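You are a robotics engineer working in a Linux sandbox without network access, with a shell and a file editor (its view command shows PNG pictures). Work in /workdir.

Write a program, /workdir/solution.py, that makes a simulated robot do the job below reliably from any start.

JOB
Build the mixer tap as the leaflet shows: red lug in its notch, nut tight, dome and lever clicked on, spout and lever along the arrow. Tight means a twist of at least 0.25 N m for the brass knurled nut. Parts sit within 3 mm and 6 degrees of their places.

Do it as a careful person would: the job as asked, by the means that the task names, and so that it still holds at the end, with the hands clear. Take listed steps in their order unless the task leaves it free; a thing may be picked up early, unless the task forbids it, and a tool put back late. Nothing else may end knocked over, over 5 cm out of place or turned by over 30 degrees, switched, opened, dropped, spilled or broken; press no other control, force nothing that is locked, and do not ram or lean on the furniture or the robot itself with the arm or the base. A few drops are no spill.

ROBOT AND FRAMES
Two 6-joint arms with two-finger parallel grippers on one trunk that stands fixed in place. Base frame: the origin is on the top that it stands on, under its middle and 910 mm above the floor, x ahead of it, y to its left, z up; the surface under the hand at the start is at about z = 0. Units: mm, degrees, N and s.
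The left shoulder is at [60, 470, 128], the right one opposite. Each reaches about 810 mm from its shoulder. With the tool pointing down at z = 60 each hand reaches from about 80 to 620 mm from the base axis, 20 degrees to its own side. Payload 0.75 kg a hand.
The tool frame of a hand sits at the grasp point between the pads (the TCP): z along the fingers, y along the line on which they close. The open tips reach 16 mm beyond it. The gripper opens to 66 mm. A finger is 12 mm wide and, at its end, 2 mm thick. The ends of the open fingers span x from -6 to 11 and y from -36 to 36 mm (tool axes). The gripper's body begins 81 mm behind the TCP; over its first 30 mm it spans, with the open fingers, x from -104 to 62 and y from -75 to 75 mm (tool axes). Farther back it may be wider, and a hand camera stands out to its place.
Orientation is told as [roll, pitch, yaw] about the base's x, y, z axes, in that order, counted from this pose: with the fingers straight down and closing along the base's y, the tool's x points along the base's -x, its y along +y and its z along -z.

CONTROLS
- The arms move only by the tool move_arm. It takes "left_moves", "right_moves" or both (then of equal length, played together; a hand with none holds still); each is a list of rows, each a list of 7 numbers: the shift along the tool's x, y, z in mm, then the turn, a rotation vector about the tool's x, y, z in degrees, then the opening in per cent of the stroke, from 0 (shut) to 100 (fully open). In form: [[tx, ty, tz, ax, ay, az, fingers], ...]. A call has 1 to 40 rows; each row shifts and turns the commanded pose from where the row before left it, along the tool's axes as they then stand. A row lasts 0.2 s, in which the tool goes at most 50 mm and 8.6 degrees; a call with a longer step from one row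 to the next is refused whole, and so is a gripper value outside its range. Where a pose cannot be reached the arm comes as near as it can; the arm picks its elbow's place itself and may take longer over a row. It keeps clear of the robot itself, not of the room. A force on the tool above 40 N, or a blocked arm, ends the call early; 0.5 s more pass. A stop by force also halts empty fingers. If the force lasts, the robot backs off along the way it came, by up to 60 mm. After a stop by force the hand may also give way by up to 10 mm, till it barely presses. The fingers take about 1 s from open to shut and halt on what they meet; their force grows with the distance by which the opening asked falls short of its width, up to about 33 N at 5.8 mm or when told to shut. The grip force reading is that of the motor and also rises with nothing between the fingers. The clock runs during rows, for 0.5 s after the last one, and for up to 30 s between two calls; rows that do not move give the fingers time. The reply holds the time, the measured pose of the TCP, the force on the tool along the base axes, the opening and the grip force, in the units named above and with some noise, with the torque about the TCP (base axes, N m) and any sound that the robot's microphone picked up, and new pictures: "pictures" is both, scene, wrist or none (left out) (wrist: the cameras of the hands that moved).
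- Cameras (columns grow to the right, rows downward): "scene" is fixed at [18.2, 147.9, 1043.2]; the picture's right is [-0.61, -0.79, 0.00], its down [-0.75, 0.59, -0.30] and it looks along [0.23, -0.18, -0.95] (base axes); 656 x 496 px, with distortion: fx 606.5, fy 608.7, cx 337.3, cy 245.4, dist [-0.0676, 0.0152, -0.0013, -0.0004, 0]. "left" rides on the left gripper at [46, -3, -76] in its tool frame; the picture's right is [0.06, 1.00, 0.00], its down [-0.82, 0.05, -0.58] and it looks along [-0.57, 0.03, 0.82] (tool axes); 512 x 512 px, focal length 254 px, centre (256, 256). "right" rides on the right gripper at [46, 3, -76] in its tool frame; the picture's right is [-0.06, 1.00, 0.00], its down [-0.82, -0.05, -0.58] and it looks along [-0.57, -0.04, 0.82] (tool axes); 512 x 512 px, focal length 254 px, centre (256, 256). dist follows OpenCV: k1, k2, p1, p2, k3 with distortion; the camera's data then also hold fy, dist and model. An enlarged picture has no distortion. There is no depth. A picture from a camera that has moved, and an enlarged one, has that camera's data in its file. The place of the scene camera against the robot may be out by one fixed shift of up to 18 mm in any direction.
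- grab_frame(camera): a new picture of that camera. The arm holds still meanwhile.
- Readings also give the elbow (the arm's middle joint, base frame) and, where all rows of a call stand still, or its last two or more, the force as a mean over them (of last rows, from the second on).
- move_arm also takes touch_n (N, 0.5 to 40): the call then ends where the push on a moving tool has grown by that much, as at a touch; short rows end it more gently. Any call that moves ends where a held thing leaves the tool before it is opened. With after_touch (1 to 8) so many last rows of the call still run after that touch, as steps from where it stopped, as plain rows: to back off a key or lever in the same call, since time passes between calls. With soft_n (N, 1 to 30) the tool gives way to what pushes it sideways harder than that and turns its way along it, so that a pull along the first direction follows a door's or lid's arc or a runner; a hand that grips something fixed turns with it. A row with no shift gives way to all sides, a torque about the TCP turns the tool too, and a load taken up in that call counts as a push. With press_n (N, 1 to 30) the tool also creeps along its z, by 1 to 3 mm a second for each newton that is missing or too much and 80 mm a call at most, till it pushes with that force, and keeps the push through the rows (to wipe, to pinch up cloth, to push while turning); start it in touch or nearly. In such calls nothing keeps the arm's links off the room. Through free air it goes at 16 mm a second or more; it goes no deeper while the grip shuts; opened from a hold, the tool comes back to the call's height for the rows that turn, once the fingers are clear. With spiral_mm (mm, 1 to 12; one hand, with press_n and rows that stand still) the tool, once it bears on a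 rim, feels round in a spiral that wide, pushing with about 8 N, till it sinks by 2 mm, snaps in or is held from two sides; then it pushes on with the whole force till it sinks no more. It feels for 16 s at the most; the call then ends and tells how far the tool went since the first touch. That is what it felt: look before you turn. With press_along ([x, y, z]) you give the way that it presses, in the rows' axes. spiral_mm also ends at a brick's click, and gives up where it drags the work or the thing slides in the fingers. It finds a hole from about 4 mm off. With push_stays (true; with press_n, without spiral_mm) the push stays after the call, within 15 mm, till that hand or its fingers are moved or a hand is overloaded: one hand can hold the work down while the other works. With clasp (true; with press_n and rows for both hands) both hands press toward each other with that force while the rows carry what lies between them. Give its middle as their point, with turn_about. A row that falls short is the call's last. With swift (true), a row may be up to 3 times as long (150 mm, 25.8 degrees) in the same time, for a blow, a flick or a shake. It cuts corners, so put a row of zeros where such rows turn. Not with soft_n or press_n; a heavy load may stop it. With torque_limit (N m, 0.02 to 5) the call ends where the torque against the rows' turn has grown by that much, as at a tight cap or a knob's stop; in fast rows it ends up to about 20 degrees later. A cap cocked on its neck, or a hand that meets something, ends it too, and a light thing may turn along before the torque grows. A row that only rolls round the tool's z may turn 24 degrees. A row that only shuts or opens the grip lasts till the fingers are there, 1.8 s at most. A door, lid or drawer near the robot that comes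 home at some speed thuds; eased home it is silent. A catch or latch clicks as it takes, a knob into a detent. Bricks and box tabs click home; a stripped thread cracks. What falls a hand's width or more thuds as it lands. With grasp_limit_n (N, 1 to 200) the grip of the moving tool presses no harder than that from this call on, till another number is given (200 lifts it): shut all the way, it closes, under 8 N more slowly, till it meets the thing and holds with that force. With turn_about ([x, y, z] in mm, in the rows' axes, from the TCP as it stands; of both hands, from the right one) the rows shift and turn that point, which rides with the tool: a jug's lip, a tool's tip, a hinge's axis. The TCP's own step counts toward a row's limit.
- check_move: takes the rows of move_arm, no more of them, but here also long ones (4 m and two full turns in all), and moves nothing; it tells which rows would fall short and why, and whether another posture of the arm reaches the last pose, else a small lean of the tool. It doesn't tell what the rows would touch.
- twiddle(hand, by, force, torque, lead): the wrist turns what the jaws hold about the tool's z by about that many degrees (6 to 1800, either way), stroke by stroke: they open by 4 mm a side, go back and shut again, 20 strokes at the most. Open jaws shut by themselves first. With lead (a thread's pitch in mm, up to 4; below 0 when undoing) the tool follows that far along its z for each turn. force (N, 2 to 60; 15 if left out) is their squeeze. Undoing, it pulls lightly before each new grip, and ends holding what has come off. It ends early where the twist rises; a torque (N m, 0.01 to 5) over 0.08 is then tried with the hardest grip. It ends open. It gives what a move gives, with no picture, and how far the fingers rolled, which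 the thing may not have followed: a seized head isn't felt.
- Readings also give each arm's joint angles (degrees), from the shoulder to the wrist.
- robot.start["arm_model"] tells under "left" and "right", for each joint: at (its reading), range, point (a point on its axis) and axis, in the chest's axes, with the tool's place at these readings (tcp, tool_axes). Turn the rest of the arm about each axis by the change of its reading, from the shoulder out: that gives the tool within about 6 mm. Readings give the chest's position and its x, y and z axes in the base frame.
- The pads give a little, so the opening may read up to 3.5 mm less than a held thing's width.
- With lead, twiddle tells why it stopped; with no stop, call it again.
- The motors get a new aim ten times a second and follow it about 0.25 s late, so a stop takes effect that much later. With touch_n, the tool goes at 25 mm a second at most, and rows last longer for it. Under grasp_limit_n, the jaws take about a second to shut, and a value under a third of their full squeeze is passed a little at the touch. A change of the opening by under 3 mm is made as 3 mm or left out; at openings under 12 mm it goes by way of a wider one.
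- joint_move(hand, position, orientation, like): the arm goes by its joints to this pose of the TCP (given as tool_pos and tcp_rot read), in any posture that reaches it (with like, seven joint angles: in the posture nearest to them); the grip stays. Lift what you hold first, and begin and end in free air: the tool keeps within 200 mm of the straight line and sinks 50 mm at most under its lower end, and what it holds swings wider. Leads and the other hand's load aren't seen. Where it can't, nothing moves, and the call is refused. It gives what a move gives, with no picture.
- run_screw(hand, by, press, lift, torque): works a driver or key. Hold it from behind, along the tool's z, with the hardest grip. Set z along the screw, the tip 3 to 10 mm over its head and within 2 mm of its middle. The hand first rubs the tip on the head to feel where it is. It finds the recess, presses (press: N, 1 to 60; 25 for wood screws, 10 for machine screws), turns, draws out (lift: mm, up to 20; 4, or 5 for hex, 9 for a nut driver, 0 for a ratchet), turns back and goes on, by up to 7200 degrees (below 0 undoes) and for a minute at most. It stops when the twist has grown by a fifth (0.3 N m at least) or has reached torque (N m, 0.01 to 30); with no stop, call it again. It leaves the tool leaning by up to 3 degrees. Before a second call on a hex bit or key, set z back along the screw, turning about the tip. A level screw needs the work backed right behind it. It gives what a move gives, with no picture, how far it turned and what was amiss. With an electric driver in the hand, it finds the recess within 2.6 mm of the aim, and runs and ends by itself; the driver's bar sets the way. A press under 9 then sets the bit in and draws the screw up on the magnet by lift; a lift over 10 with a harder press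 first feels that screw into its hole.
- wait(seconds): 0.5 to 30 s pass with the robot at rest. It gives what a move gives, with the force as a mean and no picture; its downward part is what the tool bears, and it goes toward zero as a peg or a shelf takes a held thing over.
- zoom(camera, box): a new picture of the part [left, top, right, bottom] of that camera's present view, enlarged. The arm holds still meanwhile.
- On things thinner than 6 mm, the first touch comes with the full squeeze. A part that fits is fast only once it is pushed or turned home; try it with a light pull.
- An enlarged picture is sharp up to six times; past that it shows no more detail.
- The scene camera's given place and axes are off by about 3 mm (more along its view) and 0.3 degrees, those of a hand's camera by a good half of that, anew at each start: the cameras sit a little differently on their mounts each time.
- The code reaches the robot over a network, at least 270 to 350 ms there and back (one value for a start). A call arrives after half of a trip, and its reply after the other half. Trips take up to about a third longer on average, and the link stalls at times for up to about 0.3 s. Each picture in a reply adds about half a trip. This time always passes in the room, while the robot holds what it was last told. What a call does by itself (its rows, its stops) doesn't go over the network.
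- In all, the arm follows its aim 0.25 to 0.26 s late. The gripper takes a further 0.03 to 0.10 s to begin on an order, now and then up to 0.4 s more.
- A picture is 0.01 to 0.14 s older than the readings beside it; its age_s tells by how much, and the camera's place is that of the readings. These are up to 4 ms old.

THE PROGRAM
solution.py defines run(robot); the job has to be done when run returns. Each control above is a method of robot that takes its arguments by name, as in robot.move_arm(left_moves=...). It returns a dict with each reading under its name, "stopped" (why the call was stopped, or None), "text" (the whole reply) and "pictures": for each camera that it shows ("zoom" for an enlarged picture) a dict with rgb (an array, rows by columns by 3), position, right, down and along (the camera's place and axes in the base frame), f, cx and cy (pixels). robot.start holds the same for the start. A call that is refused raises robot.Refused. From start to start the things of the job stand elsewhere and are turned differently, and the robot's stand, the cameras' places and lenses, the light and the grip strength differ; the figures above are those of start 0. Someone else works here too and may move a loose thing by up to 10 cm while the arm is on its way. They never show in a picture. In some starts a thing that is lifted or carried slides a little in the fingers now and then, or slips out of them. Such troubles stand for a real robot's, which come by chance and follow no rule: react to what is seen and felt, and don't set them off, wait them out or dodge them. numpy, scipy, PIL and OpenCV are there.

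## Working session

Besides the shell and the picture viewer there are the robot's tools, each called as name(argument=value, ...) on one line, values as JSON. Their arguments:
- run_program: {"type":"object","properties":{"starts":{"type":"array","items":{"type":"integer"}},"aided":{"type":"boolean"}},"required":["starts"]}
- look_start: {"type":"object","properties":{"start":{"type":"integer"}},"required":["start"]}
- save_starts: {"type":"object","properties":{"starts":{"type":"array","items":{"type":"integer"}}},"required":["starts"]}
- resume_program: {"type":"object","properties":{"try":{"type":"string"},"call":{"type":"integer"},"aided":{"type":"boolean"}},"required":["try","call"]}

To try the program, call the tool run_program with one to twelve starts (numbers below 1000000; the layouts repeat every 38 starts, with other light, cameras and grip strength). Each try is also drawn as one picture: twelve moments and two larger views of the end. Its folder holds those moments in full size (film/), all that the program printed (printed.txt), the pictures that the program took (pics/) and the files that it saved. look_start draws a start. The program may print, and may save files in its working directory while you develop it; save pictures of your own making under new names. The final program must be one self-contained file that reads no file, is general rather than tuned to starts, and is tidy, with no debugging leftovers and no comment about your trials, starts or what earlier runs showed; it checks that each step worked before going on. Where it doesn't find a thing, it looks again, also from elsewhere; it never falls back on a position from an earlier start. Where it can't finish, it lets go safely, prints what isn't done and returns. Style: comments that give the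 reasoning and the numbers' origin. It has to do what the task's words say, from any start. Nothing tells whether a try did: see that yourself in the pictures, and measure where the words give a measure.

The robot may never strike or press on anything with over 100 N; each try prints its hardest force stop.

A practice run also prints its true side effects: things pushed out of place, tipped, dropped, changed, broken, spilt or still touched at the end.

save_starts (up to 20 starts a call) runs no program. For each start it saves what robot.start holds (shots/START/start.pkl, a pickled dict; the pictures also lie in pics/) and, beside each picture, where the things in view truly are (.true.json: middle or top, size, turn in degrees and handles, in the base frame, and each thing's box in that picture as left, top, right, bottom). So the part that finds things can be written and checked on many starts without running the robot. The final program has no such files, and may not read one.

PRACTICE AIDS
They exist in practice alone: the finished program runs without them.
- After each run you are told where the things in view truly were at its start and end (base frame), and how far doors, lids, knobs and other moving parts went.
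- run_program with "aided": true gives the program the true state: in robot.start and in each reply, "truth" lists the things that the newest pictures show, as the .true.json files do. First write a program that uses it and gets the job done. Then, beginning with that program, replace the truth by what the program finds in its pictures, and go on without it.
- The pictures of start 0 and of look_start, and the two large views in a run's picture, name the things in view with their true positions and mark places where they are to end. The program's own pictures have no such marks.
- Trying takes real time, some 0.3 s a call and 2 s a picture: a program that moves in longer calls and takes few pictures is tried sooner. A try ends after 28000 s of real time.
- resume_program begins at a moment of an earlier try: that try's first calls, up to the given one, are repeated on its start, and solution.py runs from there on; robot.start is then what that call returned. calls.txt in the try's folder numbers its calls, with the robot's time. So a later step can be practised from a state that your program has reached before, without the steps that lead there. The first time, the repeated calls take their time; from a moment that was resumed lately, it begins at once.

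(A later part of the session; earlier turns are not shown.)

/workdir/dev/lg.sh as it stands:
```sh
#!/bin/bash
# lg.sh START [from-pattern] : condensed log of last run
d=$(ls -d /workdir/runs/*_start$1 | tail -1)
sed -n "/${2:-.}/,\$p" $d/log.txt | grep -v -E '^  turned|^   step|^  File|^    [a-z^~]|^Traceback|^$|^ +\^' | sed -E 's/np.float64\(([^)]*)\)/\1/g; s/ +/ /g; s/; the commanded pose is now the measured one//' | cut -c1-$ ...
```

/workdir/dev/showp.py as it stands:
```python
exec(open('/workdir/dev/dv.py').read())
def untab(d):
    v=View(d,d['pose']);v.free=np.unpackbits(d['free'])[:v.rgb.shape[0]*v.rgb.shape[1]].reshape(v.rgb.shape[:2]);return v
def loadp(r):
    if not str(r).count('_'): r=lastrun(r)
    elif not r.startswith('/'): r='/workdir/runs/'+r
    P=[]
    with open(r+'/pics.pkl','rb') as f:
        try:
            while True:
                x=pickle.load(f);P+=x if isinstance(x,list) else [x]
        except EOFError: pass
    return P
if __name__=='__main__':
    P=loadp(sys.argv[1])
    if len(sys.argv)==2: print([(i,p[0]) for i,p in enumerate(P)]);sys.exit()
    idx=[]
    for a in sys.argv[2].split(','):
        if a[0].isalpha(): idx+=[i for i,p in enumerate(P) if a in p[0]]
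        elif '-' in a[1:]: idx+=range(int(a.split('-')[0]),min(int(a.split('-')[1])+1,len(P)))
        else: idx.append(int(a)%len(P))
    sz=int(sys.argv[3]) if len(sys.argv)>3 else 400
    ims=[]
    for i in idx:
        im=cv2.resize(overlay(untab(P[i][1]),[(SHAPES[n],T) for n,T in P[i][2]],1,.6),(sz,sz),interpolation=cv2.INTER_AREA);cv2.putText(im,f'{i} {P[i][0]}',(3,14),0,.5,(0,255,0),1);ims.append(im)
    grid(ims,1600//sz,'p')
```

```bash
cd /workdir && for s in 5 2; do echo "#### $s"; W=150 dev/lg.sh $s '===== spout' | grep -v -E '^ block|^ recognise|^ press|^ refit|^ shut|run_path|^ hang| red|heard: snap|stroke -' | sed -E 's/\[\([^]]*\]//; s/F=.*stopped/stopped/; s/ t=.*//' ; done
```

```text
#### 5
===== spout 210.5 129.9
choose spout 3.98 ('right', 19.4, 'lean', 73.0, 'way', 0)
 above [-0.4 0.27 96.21 -0.09 -0.19 -0.02]
check spout 0.67  [-1.55 -0.83 67.91 -3.74 10.51 2.58]
stroke spout -2 55.73 ('left', 'lean', 16.0, 'arc', -2)
 !!
 align 0.44  [-0.76 0.71 9.64 -0. 0.45 2.04]
 align 0.55  [-0.41 -0.47 9.02 -1.38 0.3 1.82]
 align 0.56  [-0.38 -0.44 8.72 -1.49 0.24 0.02]
check spout 0.57  [ 0. -0.15 8.62 -0.01 -0.33 -2.43]
stroke spout 2 59.88 ('right', 'lean', 0.0, 'arc', 2)
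 align 0.44  [ 1.09 -0.07 9.13 -0.14 -0.63 -1.88]
 align 0.44  [ 1. -0.16 9.06 -0.22 -0.66 -1.87]
 align 0.44  [ 1.05 -0.2 9.03 -0.29 -0.73 -1.88]
check spout 0.61  [-0.28 -0.4 8.2 -0.2 0.12 -0.8 ]
===== cartridge 383.9 414.7
choose cartridge inf None
choose cartridge inf None
TROUBLE Trouble('neither hand can take the cartridge')
inspect cartridge 0.74 0.65 446 mid [102. 304. 15.] tilt 90 yaw -95
choose cartridge 15.18 ('left', 35.2, 'lean', 65.0, 'way', 4.3)
 !!
TROUBLE Trouble('stopped in row 2 (left hand): the force on the tool passed its limit at 40 N (the readings are from after the stop)')
inspect cartridge 0.72 0.63 443 mid [103. 304. 15.] tilt 90 yaw -94
choose cartridge 15.21 ('left', 35.2, 'lean', 65.0, 'way', 4.3)
 !!
TROUBLE Trouble('stopped in row 2 (left hand): the force on the tool passed its limit at 40 N (the readings are from after the stop)')
inspect cartridge 0.72 0.64 445 mid [102. 304. 15.] tilt 90 yaw -94
choose cartridge 15.06 ('left', 35.2, 'lean', 65.0, 'way', 4.3)
 !!
TROUBLE Trouble('stopped in row 2 (left hand): the force on the tool passed its limit at 40 N (the readings are from after the stop)')
inspect cartridge 0.7 0.63 442 mid [102. 304. 15.] tilt 89 yaw -95
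choose cartridge 15.0 ('left', 35.2, 'lean', 55.0, 'way', 4.2)
 !!
 !!
 !!
 !!
 !!
 !!
 !!
 above [ -0.37 -0.3 95.19 -0.31 -0.29 -105.31]
 !!
check cartridge 0.52  [ -0.23 0.46 71.01 -1.04 5.62 -159.28]
choose cartridge 4.17 ('left', 35.2, 'lean', 25.0, 'way', 0)
 above [ 0.53 -0.39 96.44 0.01 -0.21 -0.09]
check cartridge 0.58  [-0.32 0.19 64.64 -0.04 -0.1 -2.4 ]
===== nut 659.6 424.1
choose nut 0.81 ('left', 48.7, 'lean', 16.0, 'way', 0)
 above [ 0.85 -0.08 94.91 -0. 0. -75.06]
check nut 0.65  [ -0.17 -0.41 85.27 0.16 -0.18 -74.85]
stroke nut -300 137.18 ('left', 'lean', 16.0, 'arc', -165)
 !!
check nut 0.66  [ -0.23 -0.33 80.81 0.22 0.11 -99.41]
===== dome 950.8 424.1
choose dome 0.56 ('left', 55.2, 'lean', 16.0, 'way', 0)
 above [ 0.13 -0.02 110.73 -0.32 0.14 60.11]
check dome 0.59  [-0.13 -0.4 63.61 0.05 -0.15 59.69]
===== lever 1017.2 424.1
choose lever 2.18 ('left', 45, 'lean', 20.0, 'way', 0)
 above [ 0.21 0.09 131.35 -0.17 0.06 0.11]
check lever 0.55  [ -0.94 -0.34 118.67 -0.82 0.16 -2.14]
check spout 0.44  [ 0.14 0.4 8.15 1.67 -0.83 -2.06]
#### 2
===== spout 261.3 223.9
choose spout 5.82 ('right', 19.4, 'lean', 82.0, 'way', 0)
 above [ 0.28 -0.31 96.27 0.15 0.33 0.3 ]
 !!
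TROUBLE Trouble('stopped in row 5 (right hand): the arm was blocked (hand on something outside)')
check spout 0.52  [-0.13 0.19 10.12 0.46 -0.33 16.81]
stroke spout -17 76.77 ('right', 'lean', 0.0, 'arc', -17)
 align 0.56  [-0.48 0.04 8.32 1.11 0.51 3.89]
 align 0.55  [-0.47 -0.02 7.95 1.11 0.48 0.5 ]
check spout 0.47  [-0.14 0.24 9.89 -0.08 0.35 -3.04]
stroke spout 3 60.95 ('left', 'lean', 0.0, 'arc', 3)
 align 0.43  [ 1.1 0.44 9.57 1.08 -0.64 -1.94]
 align 0.43  [ 1.03 0.55 9.53 1.19 -0.69 -1.9 ]
 align 0.44  [ 1.19 0.47 9.37 1.08 -0.73 -1.86]
check spout 0.53  [ 0.01 0.01 9.21 -0.15 0.25 -1.72]
===== cartridge 442.9 411.3
choose cartridge 3.15 ('left', 35.2, 'lean', 35.0, 'way', 0)
 above [ 1.19 -0.85 96.05 0.01 -0.41 0.3 ]
 !!
check cartridge 0.47  [ 0.15 -0.08 65.97 0.23 -0.06 -2.04]
===== nut 512.2 411.3
choose nut 4.57 ('left', 48.7, 'lean', 35.0, 'way', 0)
 above [ 0.42 0.11 96.9 -0.06 0.18 -165.09]
check nut 0.47  [ -0.22 -0.14 85.82 -1.4 -0.38 -164.39]
stroke nut -300 352.59 ('right', 'lean', 0.0, 'arc', -300)
 !!
check nut 0.6  [ 0.01 -0.4 80.96 0.16 -0.14 -70.79]
===== dome 575.6 824.9
choose dome 3.97 ('left', 55.2, 'lean', 35.0, 'way', 0)
 above [ -0.01 0.43 113.61 0.03 -0. -149.94]
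check dome 0.45  [ 0.8 -0.68 64.84 -0.53 -0.34 -150.15]
stroke dome 0 59.98 ('right', 'lean', 0.0, 'arc', 0)
check dome 0.48  [ 0.09 0.08 64.01 0.26 1.04 -150.05]
===== lever 901.8 940.1
choose lever inf None
choose lever inf None
TROUBLE Trouble('neither hand can take the lever')
inspect lever 0.49 0.49 172 mid [530. -17. 32.] tilt 84 yaw -94
choose lever inf None
choose lever inf None
TROUBLE Trouble('neither hand can take the lever')
inspect lever 0.41 0.41 292 mid [528. -16. 37.] tilt 85 yaw -93
choose lever inf None
choose lever inf None
TROUBLE Trouble('neither hand can take the lever')
inspect lever 0.29 0.16 379 mid [525. -15. 35.] tilt 77 yaw -89
inspect lever 0.53 0.53 81 mid [529. -16. 19.] tilt 120 yaw 78
inspect lever 0.39 0.32 474 mid [504. 85. 8.] tilt 78 yaw -87
choose lever inf None
choose lever inf None
TROUBLE Trouble('neither hand can take the lever')
inspect lever 0.36 0.3 462 mid [503. 86. 9.] tilt 84 yaw -91
choose lever inf None
choose lever inf None
TROUBLE Trouble('neither hand can take the lever')
inspect lever 0.36 0.32 474 mid [503. 86. 10.] tilt 84 yaw -91
choose lever inf None
choose lever inf None
TROUBLE Trouble('neither hand can take the lever')
inspect lever 0.34 0.28 450 mid [503. 87. 9.] tilt 84 yaw -91
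inspect lever 0.3 0.17 657 mid [571. 210. 10.] tilt 109 yaw -1
inspect lever 0.19 0.15 512 mid [374. 15. 26.] tilt 74 yaw -37
inspect lever 0.15 0.12 742 mid [351. 68. 73.] tilt 107 yaw -38
inspect lever 0.27 0.18 584 mid [507. 157. 23.] tilt 77 yaw -91
inspect lever 0.29 0.27 489 mid [506. 122. 10.] tilt 82 yaw 84
inspect lever 0.34 0.12 753 mid [ 498. -113. 75.] tilt 167 yaw -94
inspect lever 0.52 0.45 1053 mid [398. 282. 27.] tilt 1 yaw 156
choose lever 6.63 ('left', 45, 'lean', 35.0, 'way', 0)
 above [ -0.11 -0.28 133.17 -0.24 0.08 -0.03]
check lever 0.55  [ -0.52 0.74 120.52 -0.46 -0.07 0.21]
stroke lever 0 59.57 ('right', 'lean', 0.0, 'arc', 0)
check lever 0.53  [ -0.39 0.35 118.69 0.3 -0.24 0.37]
check spout 0.42  [-0.11 -0.08 8.75 0.29 -0.18 -2.43]
```

```bash
cd /workdir && for s in 0 12 25; do echo "#### $s"; W=150 dev/lg.sh $s '===== spout' | sed '/===== lever/q' | grep -E '^check|TROUBLE|align|^choose|^stroke' | sed -E 's/\[\([^]]*\]//; s/F=.*stopped/stopped/; s/ t=.*//' ; done
```

```text
#### 0
choose spout 7.16 ('right', 19.4, 'lean', 73.0, 'way', 3.8)
check spout 0.53  [ 0.46 1.04 52.25 1.02 3.37 -73.66]
stroke spout 74 131.85 ('right', 'lean', 0.0, 'arc', 74)
 align 0.55  [-0.93 1.32 8.44 0.76 0.48 -2.36]
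 align 0.6  [-0.74 1.56 8.46 0.17 0.37 -0.41]
check spout 0.5  [ 0.51 -0.7 9.3 -1.05 0.02 0.78]
choose cartridge 0.08 ('left', 35.2, 'lean', 0.0, 'way', 0)
check cartridge 0.55  [ 0.3 0.09 65.15 -0.16 -0.22 1.53]
choose nut 0.47 ('left', 48.7, 'lean', 0.0, 'way', 0)
check nut 0.58  [ 0.04 0.56 86.15 -0.36 -0.11 -120.06]
stroke nut -300 353.14 ('left', 'lean', 0.0, 'arc', -300)
check nut 0.6  [ -0.05 0.28 81.56 -0.01 0.47 -41.99]
choose dome 0.13 ('left', 55.2, 'lean', 8.0, 'way', 0)
TROUBLE Missing('dome')
choose dome 0.13 ('left', 55.2, 'lean', 8.0, 'way', 0)
check dome 0.58  [ -0.22 -0.18 64.1 -0.62 0.17 -105.53]
#### 12
choose spout 3.87 ('right', 19.4, 'lean', 61.0, 'way', 0)
check spout 0.59  [-0.63 0.36 55.65 0.97 4.52 0.33]
stroke spout 0 58.9 ('left', 'lean', 0.0, 'arc', 0)
 align 0.55  [ 1.47 0.1 9.81 -0.44 -1.6 -2.4 ]
 align 0.61  [ 2.19 0.12 9.33 -0.65 -2.21 -0.55]
check spout 0.5  [-0.07 0.13 8.87 0.17 -0.37 1.62]
choose cartridge 5.37 ('left', 35.2, 'lean', 32.0, 'way', 0)
check cartridge 0.54  [-0.28 0.52 64.58 0.3 0.24 -1.11]
choose nut 0.2 ('left', 48.7, 'lean', 0.0, 'way', 0)
check nut 0.53  [ -0.81 -0.3 85.21 -0.26 0.49 -30. ]
stroke nut -300 352.59 ('left', 'lean', 0.0, 'arc', -300)
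check nut 0.59  [ -0.62 -0.15 80.69 0.45 -0.07 172.7 ]
choose dome 0.02 ('left', 55.2, 'lean', 0.0, 'way', 0)
check dome 0.57  [-0.73 0.16 63.7 0.4 0.29 0.39]
#### 25
choose spout 0.81 ('right', 54.4, 'lean', 8.0, 'way', 0)
check spout 0.47  [-0.48 -0.68 9.38 -1.02 0.16 -2.34]
stroke spout 2 52.8 ('right', 'lean', 15.0, 'arc', 2)
 align 0.41  [ 0.85 -0.21 10.99 0.16 -0.57 -2.87]
 align 0.41  [ 1.19 -0.24 11.21 -0.02 -0.51 -2.48]
 align 0.42  [ 1.53 -0.84 11.5 -0.75 -0.4 -2.41]
check spout 0.47  [ 0.68 2.02 9.95 1.69 -0.92 -1.65]
choose cartridge 0.07 ('left', 35.2, 'lean', 0.0, 'way', 0)
check cartridge 0.47  [ 0.51 0.59 64.63 -0.29 -0.09 -1.14]
choose nut 0.36 ('left', 48.7, 'lean', 0.0, 'way', 0)
check nut 0.64  [ -0.14 0.33 85.23 -0.09 -0.16 -74.92]
stroke nut -300 352.72 ('left', 'lean', 0.0, 'arc', -300)
check nut 0.62  [ -0.3 0.31 80.57 -0.02 0.09 166.48]
choose dome 0.27 ('right', 55.2, 'lean', 8.0, 'way', 0)
check dome 0.36  [-0.22 -0.06 63.5 -0.84 0.07 89.03]
```

```bash
cd /workdir && W=190 dev/lg.sh 5 '===== spout' | sed -n '8,32p' | grep -v -E '^ block|^ refit'; echo; W=250 dev/lg.sh 5 '===== cartridge' | sed '/===== nut/q' | grep -E '!!|refit|shut|press' | sed 's/(the readings are from after the stop)//' | head -32; grep -n -B6 "force on the tool" runs/022_start5/log.txt | grep -E "File|self\.|hand\." | head -8
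```

```text
 above [-0.4 0.27 96.21 -0.09 -0.19 -0.02] t=252.3 gap=20.4 F=[ 0.5 -0.7 -1.1] T=[ 0. -0.01 0.11]
 hang 86 [-0.47 -0.63 87.15 -0.08 0.16 0.2 ] t=259.1 gap=20.4 F=[-0.2 -1.4 -3.2] T=[ 0.02 -0.04 0.15]
 hang 74 [-0.03 0.7 74.93 0.05 -0.31 1.4 ] t=262.8 gap=20.4 F=[-0.5 0.2 -1.7] T=[ 0.05 -0.01 0.13]
 hang 62 [-0.4 1. 64.96 -0.32 0.3 0.19] t=265.1 gap=20.4 F=[-0.9 -2.2 1.2] T=[ 0.02 -0.08 0.01]
check spout 0.67 [(0.68, 786), (0.63, 149)] [-1.55 -0.83 67.91 -3.74 10.51 2.58]
stroke spout -2 55.73 ('left', 'lean', 16.0, 'arc', -2)
 shut spout t=318.2 gap=52.7 F=[ 1.6 -2.3 1.8] T=[ 0.19 -0.16 0. ]
 press 5 {} [-0.14 1.77 39.78 1.61 0.03 1.95] t=328.4 gap=52.7 F=[ 0.4 -0.8 1.6] T=[ 0.43 0.05 -0.03]
 press 5 {} [-0.08 1.96 38.8 1.71 0.03 1.95] t=331.8 gap=52.7 F=[-3.2 4.2 6.5] T=[0.45 0.04 0.02]
 !! t=344.0 gap=52.9 F=[-2.1 2.9 5.9] T=[-0.29 0.82 -0.28] stopped in row 5 (left hand): it sank and bears again, or is held from two sides ['the left tool went since the first touch: [-0.2,
 press 6 {'spiral_mm': 3} [-0.23 0.97 8.16 1.3 0.7 0.91] t=344.0 gap=52.9 F=[-2.1 2.9 5.9] T=[-0.29 0.82 -0.28]
 press 7 {} [-0.32 1.41 8.12 1.7 0.7 1.41] t=345.9 gap=52.7 F=[0.6 0.1 7.2] T=[-0.02 0.66 -0.13]
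 press 1 {} [-0.45 1.32 8.33 1.7 0.79 1.53] t=348.0 gap=52.7 F=[-0.9 1.4 3. ] T=[-0.42 0.08 0.01]
 align 0.44 [(0.45, 196), (0.4, 44)] [-0.76 0.71 9.64 -0. 0.45 2.04] t=348.0 gap=52.7 F=[-0.9 1.4 3. ] T=[-0.42 0.08 0.01]
 align 0.55 [(0.58, 199), (0.42, 44)] [-0.41 -0.47 9.02 -1.38 0.3 1.82] t=350.1 gap=52.7 F=[ 1.2 -1.2 0.1] T=[0. 0.12 0.06]
 align 0.56 [(0.6, 200), (0.4, 44)] [-0.38 -0.44 8.72 -1.49 0.24 0.02] t=352.0 gap=52.7 F=[ 1.4 -0.4 0.5] T=[0. 0.16 0.07]
 press 10 {} [-0.36 0.43 8.17 -0.91 0.24 -0.13] t=354.7 gap=52.7 F=[-1.5 2.7 9.4] T=[0.1 0.57 0.03]

 refit cartridge 0.48 310 1 [-0.02 0.51 0.05 -0.06 -0.42 0.59]
 !! t=454.7 gap=55.6 F=[-2.4 2.5 8.9] T=[-0.26 0.07 -0.13] stopped in row 2 (left hand): the force on the tool passed its limit at 40 N  []
 refit cartridge 0.48 310 1 [-0.31 0.29 0.19 -0.3 -0.49 0.66]
 !! t=483.9 gap=55.4 F=[-1.5 4.4 9.6] T=[-0.27 0.07 -0.11] stopped in row 2 (left hand): the force on the tool passed its limit at 40 N  []
 refit cartridge 0.47 310 1 [-0.15 0.36 -0.25 0.07 -0.5 0.68]
 !! t=514.6 gap=55.9 F=[-1.1 3.1 9.4] T=[-0.31 0.11 -0.13] stopped in row 2 (left hand): the force on the tool passed its limit at 40 N  []
 refit cartridge 0.53 344 1 [ 0.01 1.39 -0.02 0.39 0.01 0.24]
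 !! t=536.8 gap=54.8 F=[-14.7 4.8 32.3] T=[-0.6 0.33 -0.24] None ["left hand out of reach, approached as far as the arm can: row 1 (row 1: the arm would meet the robot's body; short by 6.0 mm and 1.0 degrees)"]
 !! t=537.9 gap=54.8 F=[-15.2 4.6 32.3] T=[-0.66 0.33 -0.23] None ["left hand out of reach, approached as far as the arm can: row 1 (row 1: the arm would meet the robot's body; short by 5.0 mm and 1.0 degrees)"]
 !! t=538.9 gap=54.8 F=[-14.7 5.1 32.8] T=[-0.61 0.38 -0.25] None ["left hand out of reach, approached as far as the arm can: row 1 (row 1: the arm would meet the robot's body; short by 6.0 mm and 1.0 degrees)"]
 !! t=540.0 gap=54.8 F=[-15.8 4.1 31.9] T=[-0.62 0.41 -0.29] None ["left hand out of reach, approached as far as the arm can: row 1 (row 1: the arm would meet the robot's body; short by 5.0 mm and 1.0 degrees)"]
 !! t=541.0 gap=54.8 F=[-15. 5.2 32.4] T=[-0.64 0.37 -0.28] None ["left hand out of reach, approached as far as the arm can: row 1 (row 1: the arm would meet the robot's body; short by 6.0 mm and 1.0 degrees)"]
 !! t=542.1 gap=54.8 F=[-15. 4.7 33. ] T=[-0.68 0.39 -0.3 ] None ["left hand out of reach, approached as far as the arm can: row 1 (row 1: the arm would meet the robot's body; short by 6.0 mm and 1.0 degrees)"]
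 !! t=543.1 gap=54.8 F=[-15.2 4.8 33.7] T=[-0.6 0.39 -0.31] None ["left hand out of reach, approached as far as the arm can: row 1 (row 1: the arm would meet the robot's body; short by 5.0 mm and 1.0 degrees)"]
 shut cartridge t=545.0 gap=33.4 F=[-5.1 -1.4 13.6] T=[-0.15 0.19 0.01]
 refit cartridge 0.44 291 1 [ 1.74 0.76 -1.52 0.4 1.34 1.06]
 refit cartridge 0.45 291 1 [-0.09 -0.66 0.39 0.06 -0.04 0.92]
 press 5 {} [ 0.75 0.73 89.72 -0.2 0.87 -104.79] t=570.9 gap=33.4 F=[-2.3 2.4 5.5] T=[ 0.08 -0.01 0.03]
 press 5 {} [ 0.64 0.63 89.61 -0.23 0.74 -104.8 ] t=574.2 gap=33.4 F=[-2.2 3. 5.8] T=[ 0.07 -0.02 0.07]
 !! t=579.2 gap=33.4 F=[-1.4 1.8 4.7] T=[-0.11 -0.07 -0.09] stopped in row 5 (left hand): it sank and bears again, or is held from two sides ['the left tool went since the first touch: [-0.3, 0.5, -18.0]']
 press 6 {'spiral_mm': 3} [ 1.01 0.49 71.45 0.2 1.12 -104.67] t=579.2 gap=33.4 F=[-1.4 1.8 4.7] T=[-0.11 -0.07 -0.09]
 press 7 {} [ 0.75 0.53 71.25 -0.12 1.84 -104.79] t=581.3 gap=33.4 F=[-2.2 1.2 5.9] T=[0.17 0.01 0.12]
 press 1 {} [ 1. 0.62 71.25 0.21 1.48 -104.73] t=583.7 gap=33.4 F=[-1.4 2.2 4.1] T=[-0.07 -0.08 -0.08]
 refit cartridge 0.56 324 1 [-1.19 -0.36 0. 0.03 0.21 -0.27]
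 shut cartridge t=616.4 gap=33.4 F=[ 4.5 -4.5 1.1] T=[0.03 0.05 0.02]
 refit cartridge 0.64 332 1 [ 0.09 0.55 0.23 1.18 -0.36 0.27]
 refit cartridge 0.6 331 1 [ 0. 0.01 0.13 -0.06 0.12 -0.38]
 press 5 {} [-0.06 0.29 65.25 0.03 0.12 -0.29] t=642.0 gap=33.4 F=[ 2.5 -5.7 3.6] T=[0.11 0.06 0.04]
 press 1 {} [-0.06 0.29 65.25 0.03 0.12 -0.29] t=644.5 gap=33.4 F=[ 1.7 -3.7 2.7] T=[0.13 0.03 0.05]
102-  File "solution.py", line 642, in line
103-    self.follow(path, speed * 1.6, min(speed / 2, 8))
105-  File "solution.py", line 628, in follow
120-  File "solution.py", line 642, in line
121-    self.follow(path, speed * 1.6, min(speed / 2, 8))
123-  File "solution.py", line 628, in follow
138-  File "solution.py", line 642, in line
139-    self.follow(path, speed * 1.6, min(speed / 2, 8))
```

```bash
cd /workdir && W=190 dev/lg.sh 2 '===== spout' | sed -n '1,42p' | grep -v -E '^ refit'; grep -n -i -E "blocked|force on" runs/022_start2/calls.txt runs/022_start5/calls.txt | cut -c1-200; ls runs/022_start2/film runs/022_start2/pics | head -30 | tr '\n' ' '
```

```text
===== spout 261.3 223.9
choose spout 5.82 ('right', 19.4, 'lean', 82.0, 'way', 0)
 shut spout t=289.0 gap=20.4 F=[-1.2 -0.3 -0. ] T=[-0.04 -0.13 -0.07]
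 block 0.53 90 1 top moved [ 0.21 -0.33 -0.34] [ 0.21 -0.02 0.18]
 above [ 0.28 -0.31 96.27 0.15 0.33 0.3 ] t=310.1 gap=20.4 F=[ 0.2 -0.1 -2.8] T=[-0.03 -0.1 -0.08]
 hang 86 [ 0.13 0.71 88.61 -0.39 0.06 0.11] t=311.6 gap=20.4 F=[-0.6 0.1 -1.3] T=[-0.03 0.03 0.14]
 hang 74 [ 1.46 -0.61 75.53 0.19 -0.25 0.21] t=313.8 gap=20.4 F=[-0.8 0.3 -0.5] T=[-0.06 0.01 -0.1 ]
 hang 62 [ 2.43 0.62 57.95 0.05 -0.51 -0.06] t=325.2 gap=20.4 F=[-2.5 6.5 -6.7] T=[0.21 0.32 0.05]
 !! t=334.7 gap=66.0 F=[-0.5 0.8 -2.3] T=[-0.02 0.01 0.05] stopped in row 5 (right hand): the arm was blocked (hand on something outside) []
<run_path>.Trouble: stopped in row 5 (right hand): the arm was blocked (hand on something outside)
TROUBLE Trouble('stopped in row 5 (right hand): the arm was blocked (hand on something outside)')
 block 0.32 1551 1 top moved [-2.03 0.65 -0.78] [0. 0.02 0.86]
check spout 0.52 [(0.5, 571), (0.59, 174)] [-0.13 0.19 10.12 0.46 -0.33 16.81]
stroke spout -17 76.77 ('right', 'lean', 0.0, 'arc', -17)
 shut spout t=371.0 gap=52.7 F=[3.7 4.1 3.3] T=[-0.18 0.26 0.02]
 press 5 {} [ 0.48 -0.25 10.44 0.47 -0.12 17.52] t=372.9 gap=52.7 F=[3. 3. 5.] T=[-0.13 0.16 0.05]
 press 1 {} [ 0.48 -0.11 10.44 0.47 -0.12 17.52] t=374.9 gap=52.7 F=[1.1 1.3 2.4] T=[-0.19 0.02 0.01]
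 block 0.39 475 1 top moved [0.76 0.19 1.27] [-0.08 -0.08 -0.62]
 align 0.56 [(0.56, 194), (0.57, 47)] [-0.48 0.04 8.32 1.11 0.51 3.89] t=377.2 gap=52.7 F=[2.7 1.2 5.6] T=[-0.11 0.06 0.32]
 block 0.39 477 1 top moved [ 0.14 0.06 -0.15] [-0. 0.08 -0.18]
 align 0.55 [(0.54, 166), (0.58, 47)] [-0.47 -0.02 7.95 1.11 0.48 0.5 ] t=379.3 gap=52.7 F=[3.4 2.5 6.3] T=[-0.3 0.15 0.38]
 press 10 {} [-0.62 -0.81 8.14 0.48 0.42 -0.07] t=381.9 gap=52.7 F=[2.4 1.6 9.6] T=[-0.36 0.08 0.21]
 press 14 {} [-0.5 -1.36 8.16 0.08 0.31 -0.47] t=383.9 gap=52.7 F=[ 0.8 -0.3 13.6] T=[-0.41 0.11 0.19]
 press 18 {} [-0.47 -2.05 8.09 -0.52 0.21 -0.76] t=386.0 gap=52.7 F=[-0.6 -2.1 17.6] T=[-0.52 0.06 0.14]
 press 22 {} [-0.37 -2.36 8.01 -0.82 0.12 -0.96] t=388.0 gap=53.0 F=[-2.9 -4.5 22.8] T=[-0.44 0.2 0.13]
 press 26 {} [-0.36 -2.91 7.83 -1.22 0.12 -1.16] t=390.0 gap=53.0 F=[-4.1 -5.9 26.6] T=[-0.46 0.12 0.09]
 !! t=392.1 gap=53.0 F=[-4.8 -7. 29.1] T=[-0.44 0.17 0.06] None ['heard: snap']
 press 30 {} [-0.41 -3.56 4.77 -1.73 0.03 -1.45] t=392.1 gap=53.0 F=[-4.8 -7. 29.1] T=[-0.44 0.17 0.06]
 press 1 {} [-0.61 -2.1 4.75 0.18 0.2 -1.46] t=394.5 gap=52.7 F=[-1.5 -3.2 7. ] T=[0.51 0.04 0.12]
 block 0.42 1857 1 top moved [-0.71 -0.58 -0.25] [0.01 0.02 0.92]
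check spout 0.47 [(0.5, 574), (0.44, 270), (0.43, 118)] [-0.14 0.24 9.89 -0.08 0.35 -3.04]
stroke spout 3 60.95 ('left', 'lean', 0.0, 'arc', 3)
 shut spout t=426.2 gap=20.4 F=[ 2.1 -3.5 -1.8] T=[-0.21 0.05 0.01]
 block 0.48 778 1 top moved [ 1.74 -0.97 1.88] [-0.44 0.44 0.02]
runs/022_start2/film: 00_0s.png 01_29s.png 02_78s.png 03_160s.png 04_258s.png 05_320s.png 06_452s.png 07_557s.png 08_771s.png 09_955s.png 10_1264s.png 11_1367s.png  runs/022_start2/pics: 000_left.json 000_left.png 000_right.json 000_right.png 000_scene.json 000_scene.png 005_left.json 005_left.png 008_left.json 008_left.png 010_left.json 010_left.png 013_left.json 013_left.png 015_left.json 
```

```bash
cd /workdir && python3 dev/showp.py 2 | cut -c1-900; python3 dev/showp.py 2 10-21 390; python3 -c "
from PIL import Image
a=Image.open('v/p.png');b=Image.open('runs/022_start2/film/05_320s.png');print(b.size)
W=Image.new('RGB',(a.width,a.height+b.height));W.paste(a,(0,0));W.paste(b,(0,a.height));W.save('v/p.png')"
```

```text
[(0, 'insp spout'), (1, 'insp spout'), (2, 'insp nut'), (3, 'insp nut'), (4, 'insp dome'), (5, 'insp dome'), (6, 'insp dome'), (7, 'insp dome'), (8, 'insp cartridge'), (9, 'insp cartridge'), (10, 'insp cartridge'), (11, 'insp cartridge'), (12, 'insp lever'), (13, 'insp lever'), (14, 'refit spout'), (15, 'refit spout'), (16, 'refit spout'), (17, 'block'), (18, 'refit spout'), (19, 'refit spout'), (20, 'refit spout'), (21, 'block'), (22, 'block'), (23, 'check spout'), (24, 'check spout'), (25, 'refit spout'), (26, 'block'), (27, 'align'), (28, 'block'), (29, 'align'), (30, 'block'), (31, 'block'), (32, 'check spout'), (33, 'check spout'), (34, 'refit spout'), (35, 'block'), (36, 'align'), (37, 'block'), (38, 'align'), (39, 'block'), (40, 'align'), (41, 'block'), (42, 'block'), (43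, 'check spout'), (44, 'check spout'), (45, 'refit cartridge'), (46, 'refit cartridge'), (47, 'refit cartridge'
(640, 400)
```

View /workdir/v/p.png

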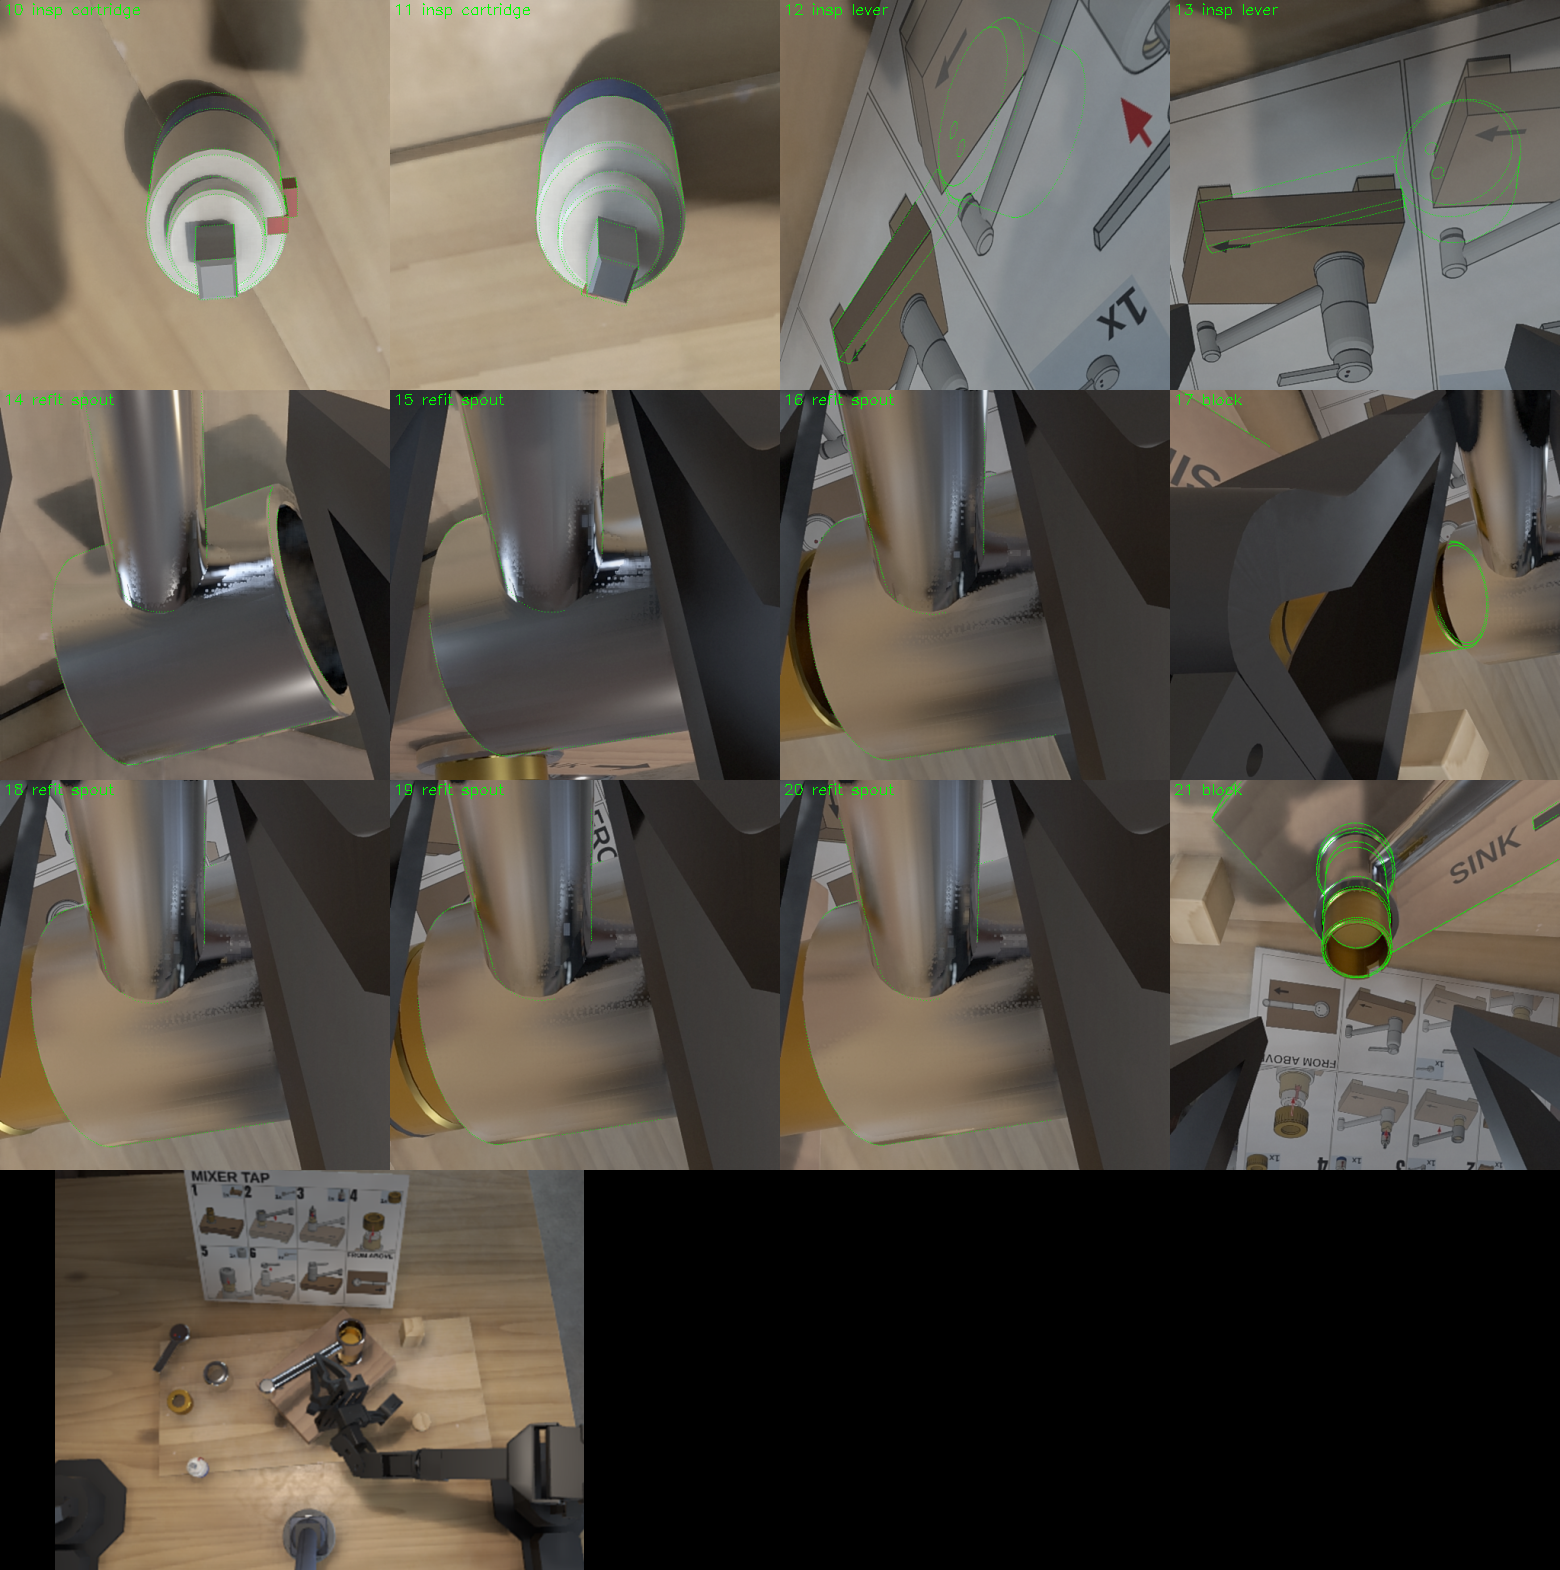

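```bash
cd /workdir && awk '{ if ($0 ~ /3(2[4-9]|3[0-6])\.[0-9]/) print }' runs/022_start2/calls.txt | cut -c1-330 | head -12; grep -A14 "the arm was blocked" runs/022_start2/log.txt | sed -n 2,9p; W=200 dev/lg.sh 2 | sed '/===== spout/q' | grep -v -E '^ block|recogn'
```

```text
107 325.2 s move_arm
108 325.6 s zoom
109 327.8 s move_arm
110 330.3 s move_arm
111 332.6 s move_arm
112 334.7 s move_arm
113 336.9 s move_arm
498 1324.6 s move_arm
499 1326.4 s move_arm
500 1328.2 s move_arm
501 1330.3 s move_arm
502 1332.4 s move_arm
Traceback (most recent call last):
  File "solution.py", line 1253, in go
    self.travel(hand, None if pose is None else hand.links.solve(pose))
    ~~~~~~~~~~~^^^^^^^^^^^^^^^^^^^^^^^^^^^^^^^^^^^^^^^^^^^^^^^^^^^^^^^^
  File "solution.py", line 1242, in travel
    hand.follow(path)
    ~~~~~~~~~~~^^^^^^
  File "solution.py", line 628, in follow
spot block 0.43 [347.43 -64.93 66. 0. 0. 135. ]
left seat [ 1.77 -1.63 0.22 0.06 0.24 0.11] 0.69
spot block 0.48 [352.65 -94.59 66. 0. 0. 132. ]
right seat [-1.77 -0.58 2.22 -0.03 0.35 -0.09] 0.68
calibrated [356.64 -92.81 63.33 0.12 0.13 130. ] [1.64 0.88 0.78 0.83 0.6 0.4 0.75 0.43] [ 1.01 0.23 -0.1 -2.22 -2.81 -2.03] [-0.42 0.49 0.11 -0.08 -0.95 0.19]
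inspect spout 0.46 0.34 1301 mid [ 318. -334. 23.] tilt 90 yaw -67
inspect nut 0.65 0.65 1000 mid [280. 258. 23.] tilt 1 yaw -90
inspect dome 0.7 0.7 66 mid [538. -54. 36.] tilt 60 yaw -23
inspect dome 0.64 0.64 640 mid [328. 178. 36.] tilt 0 yaw -90
 red 0.0
inspect cartridge 0.19 0.19 205 mid [ 525. -127. 30.] tilt 90 yaw -1
 red 0.49
inspect cartridge 0.58 0.4 745 mid [145. 216. 42.] tilt 0 yaw 66
inspect lever 0.51 0.51 131 mid [532. -15. 30.] tilt 80 yaw -93
post [(0.46, array([ 405., -229., 8.])), (0.46, array([ 405., -229., 8.])), (0.21, array([ 402., -189., 8.]))]
===== spout 261.3 223.9
```

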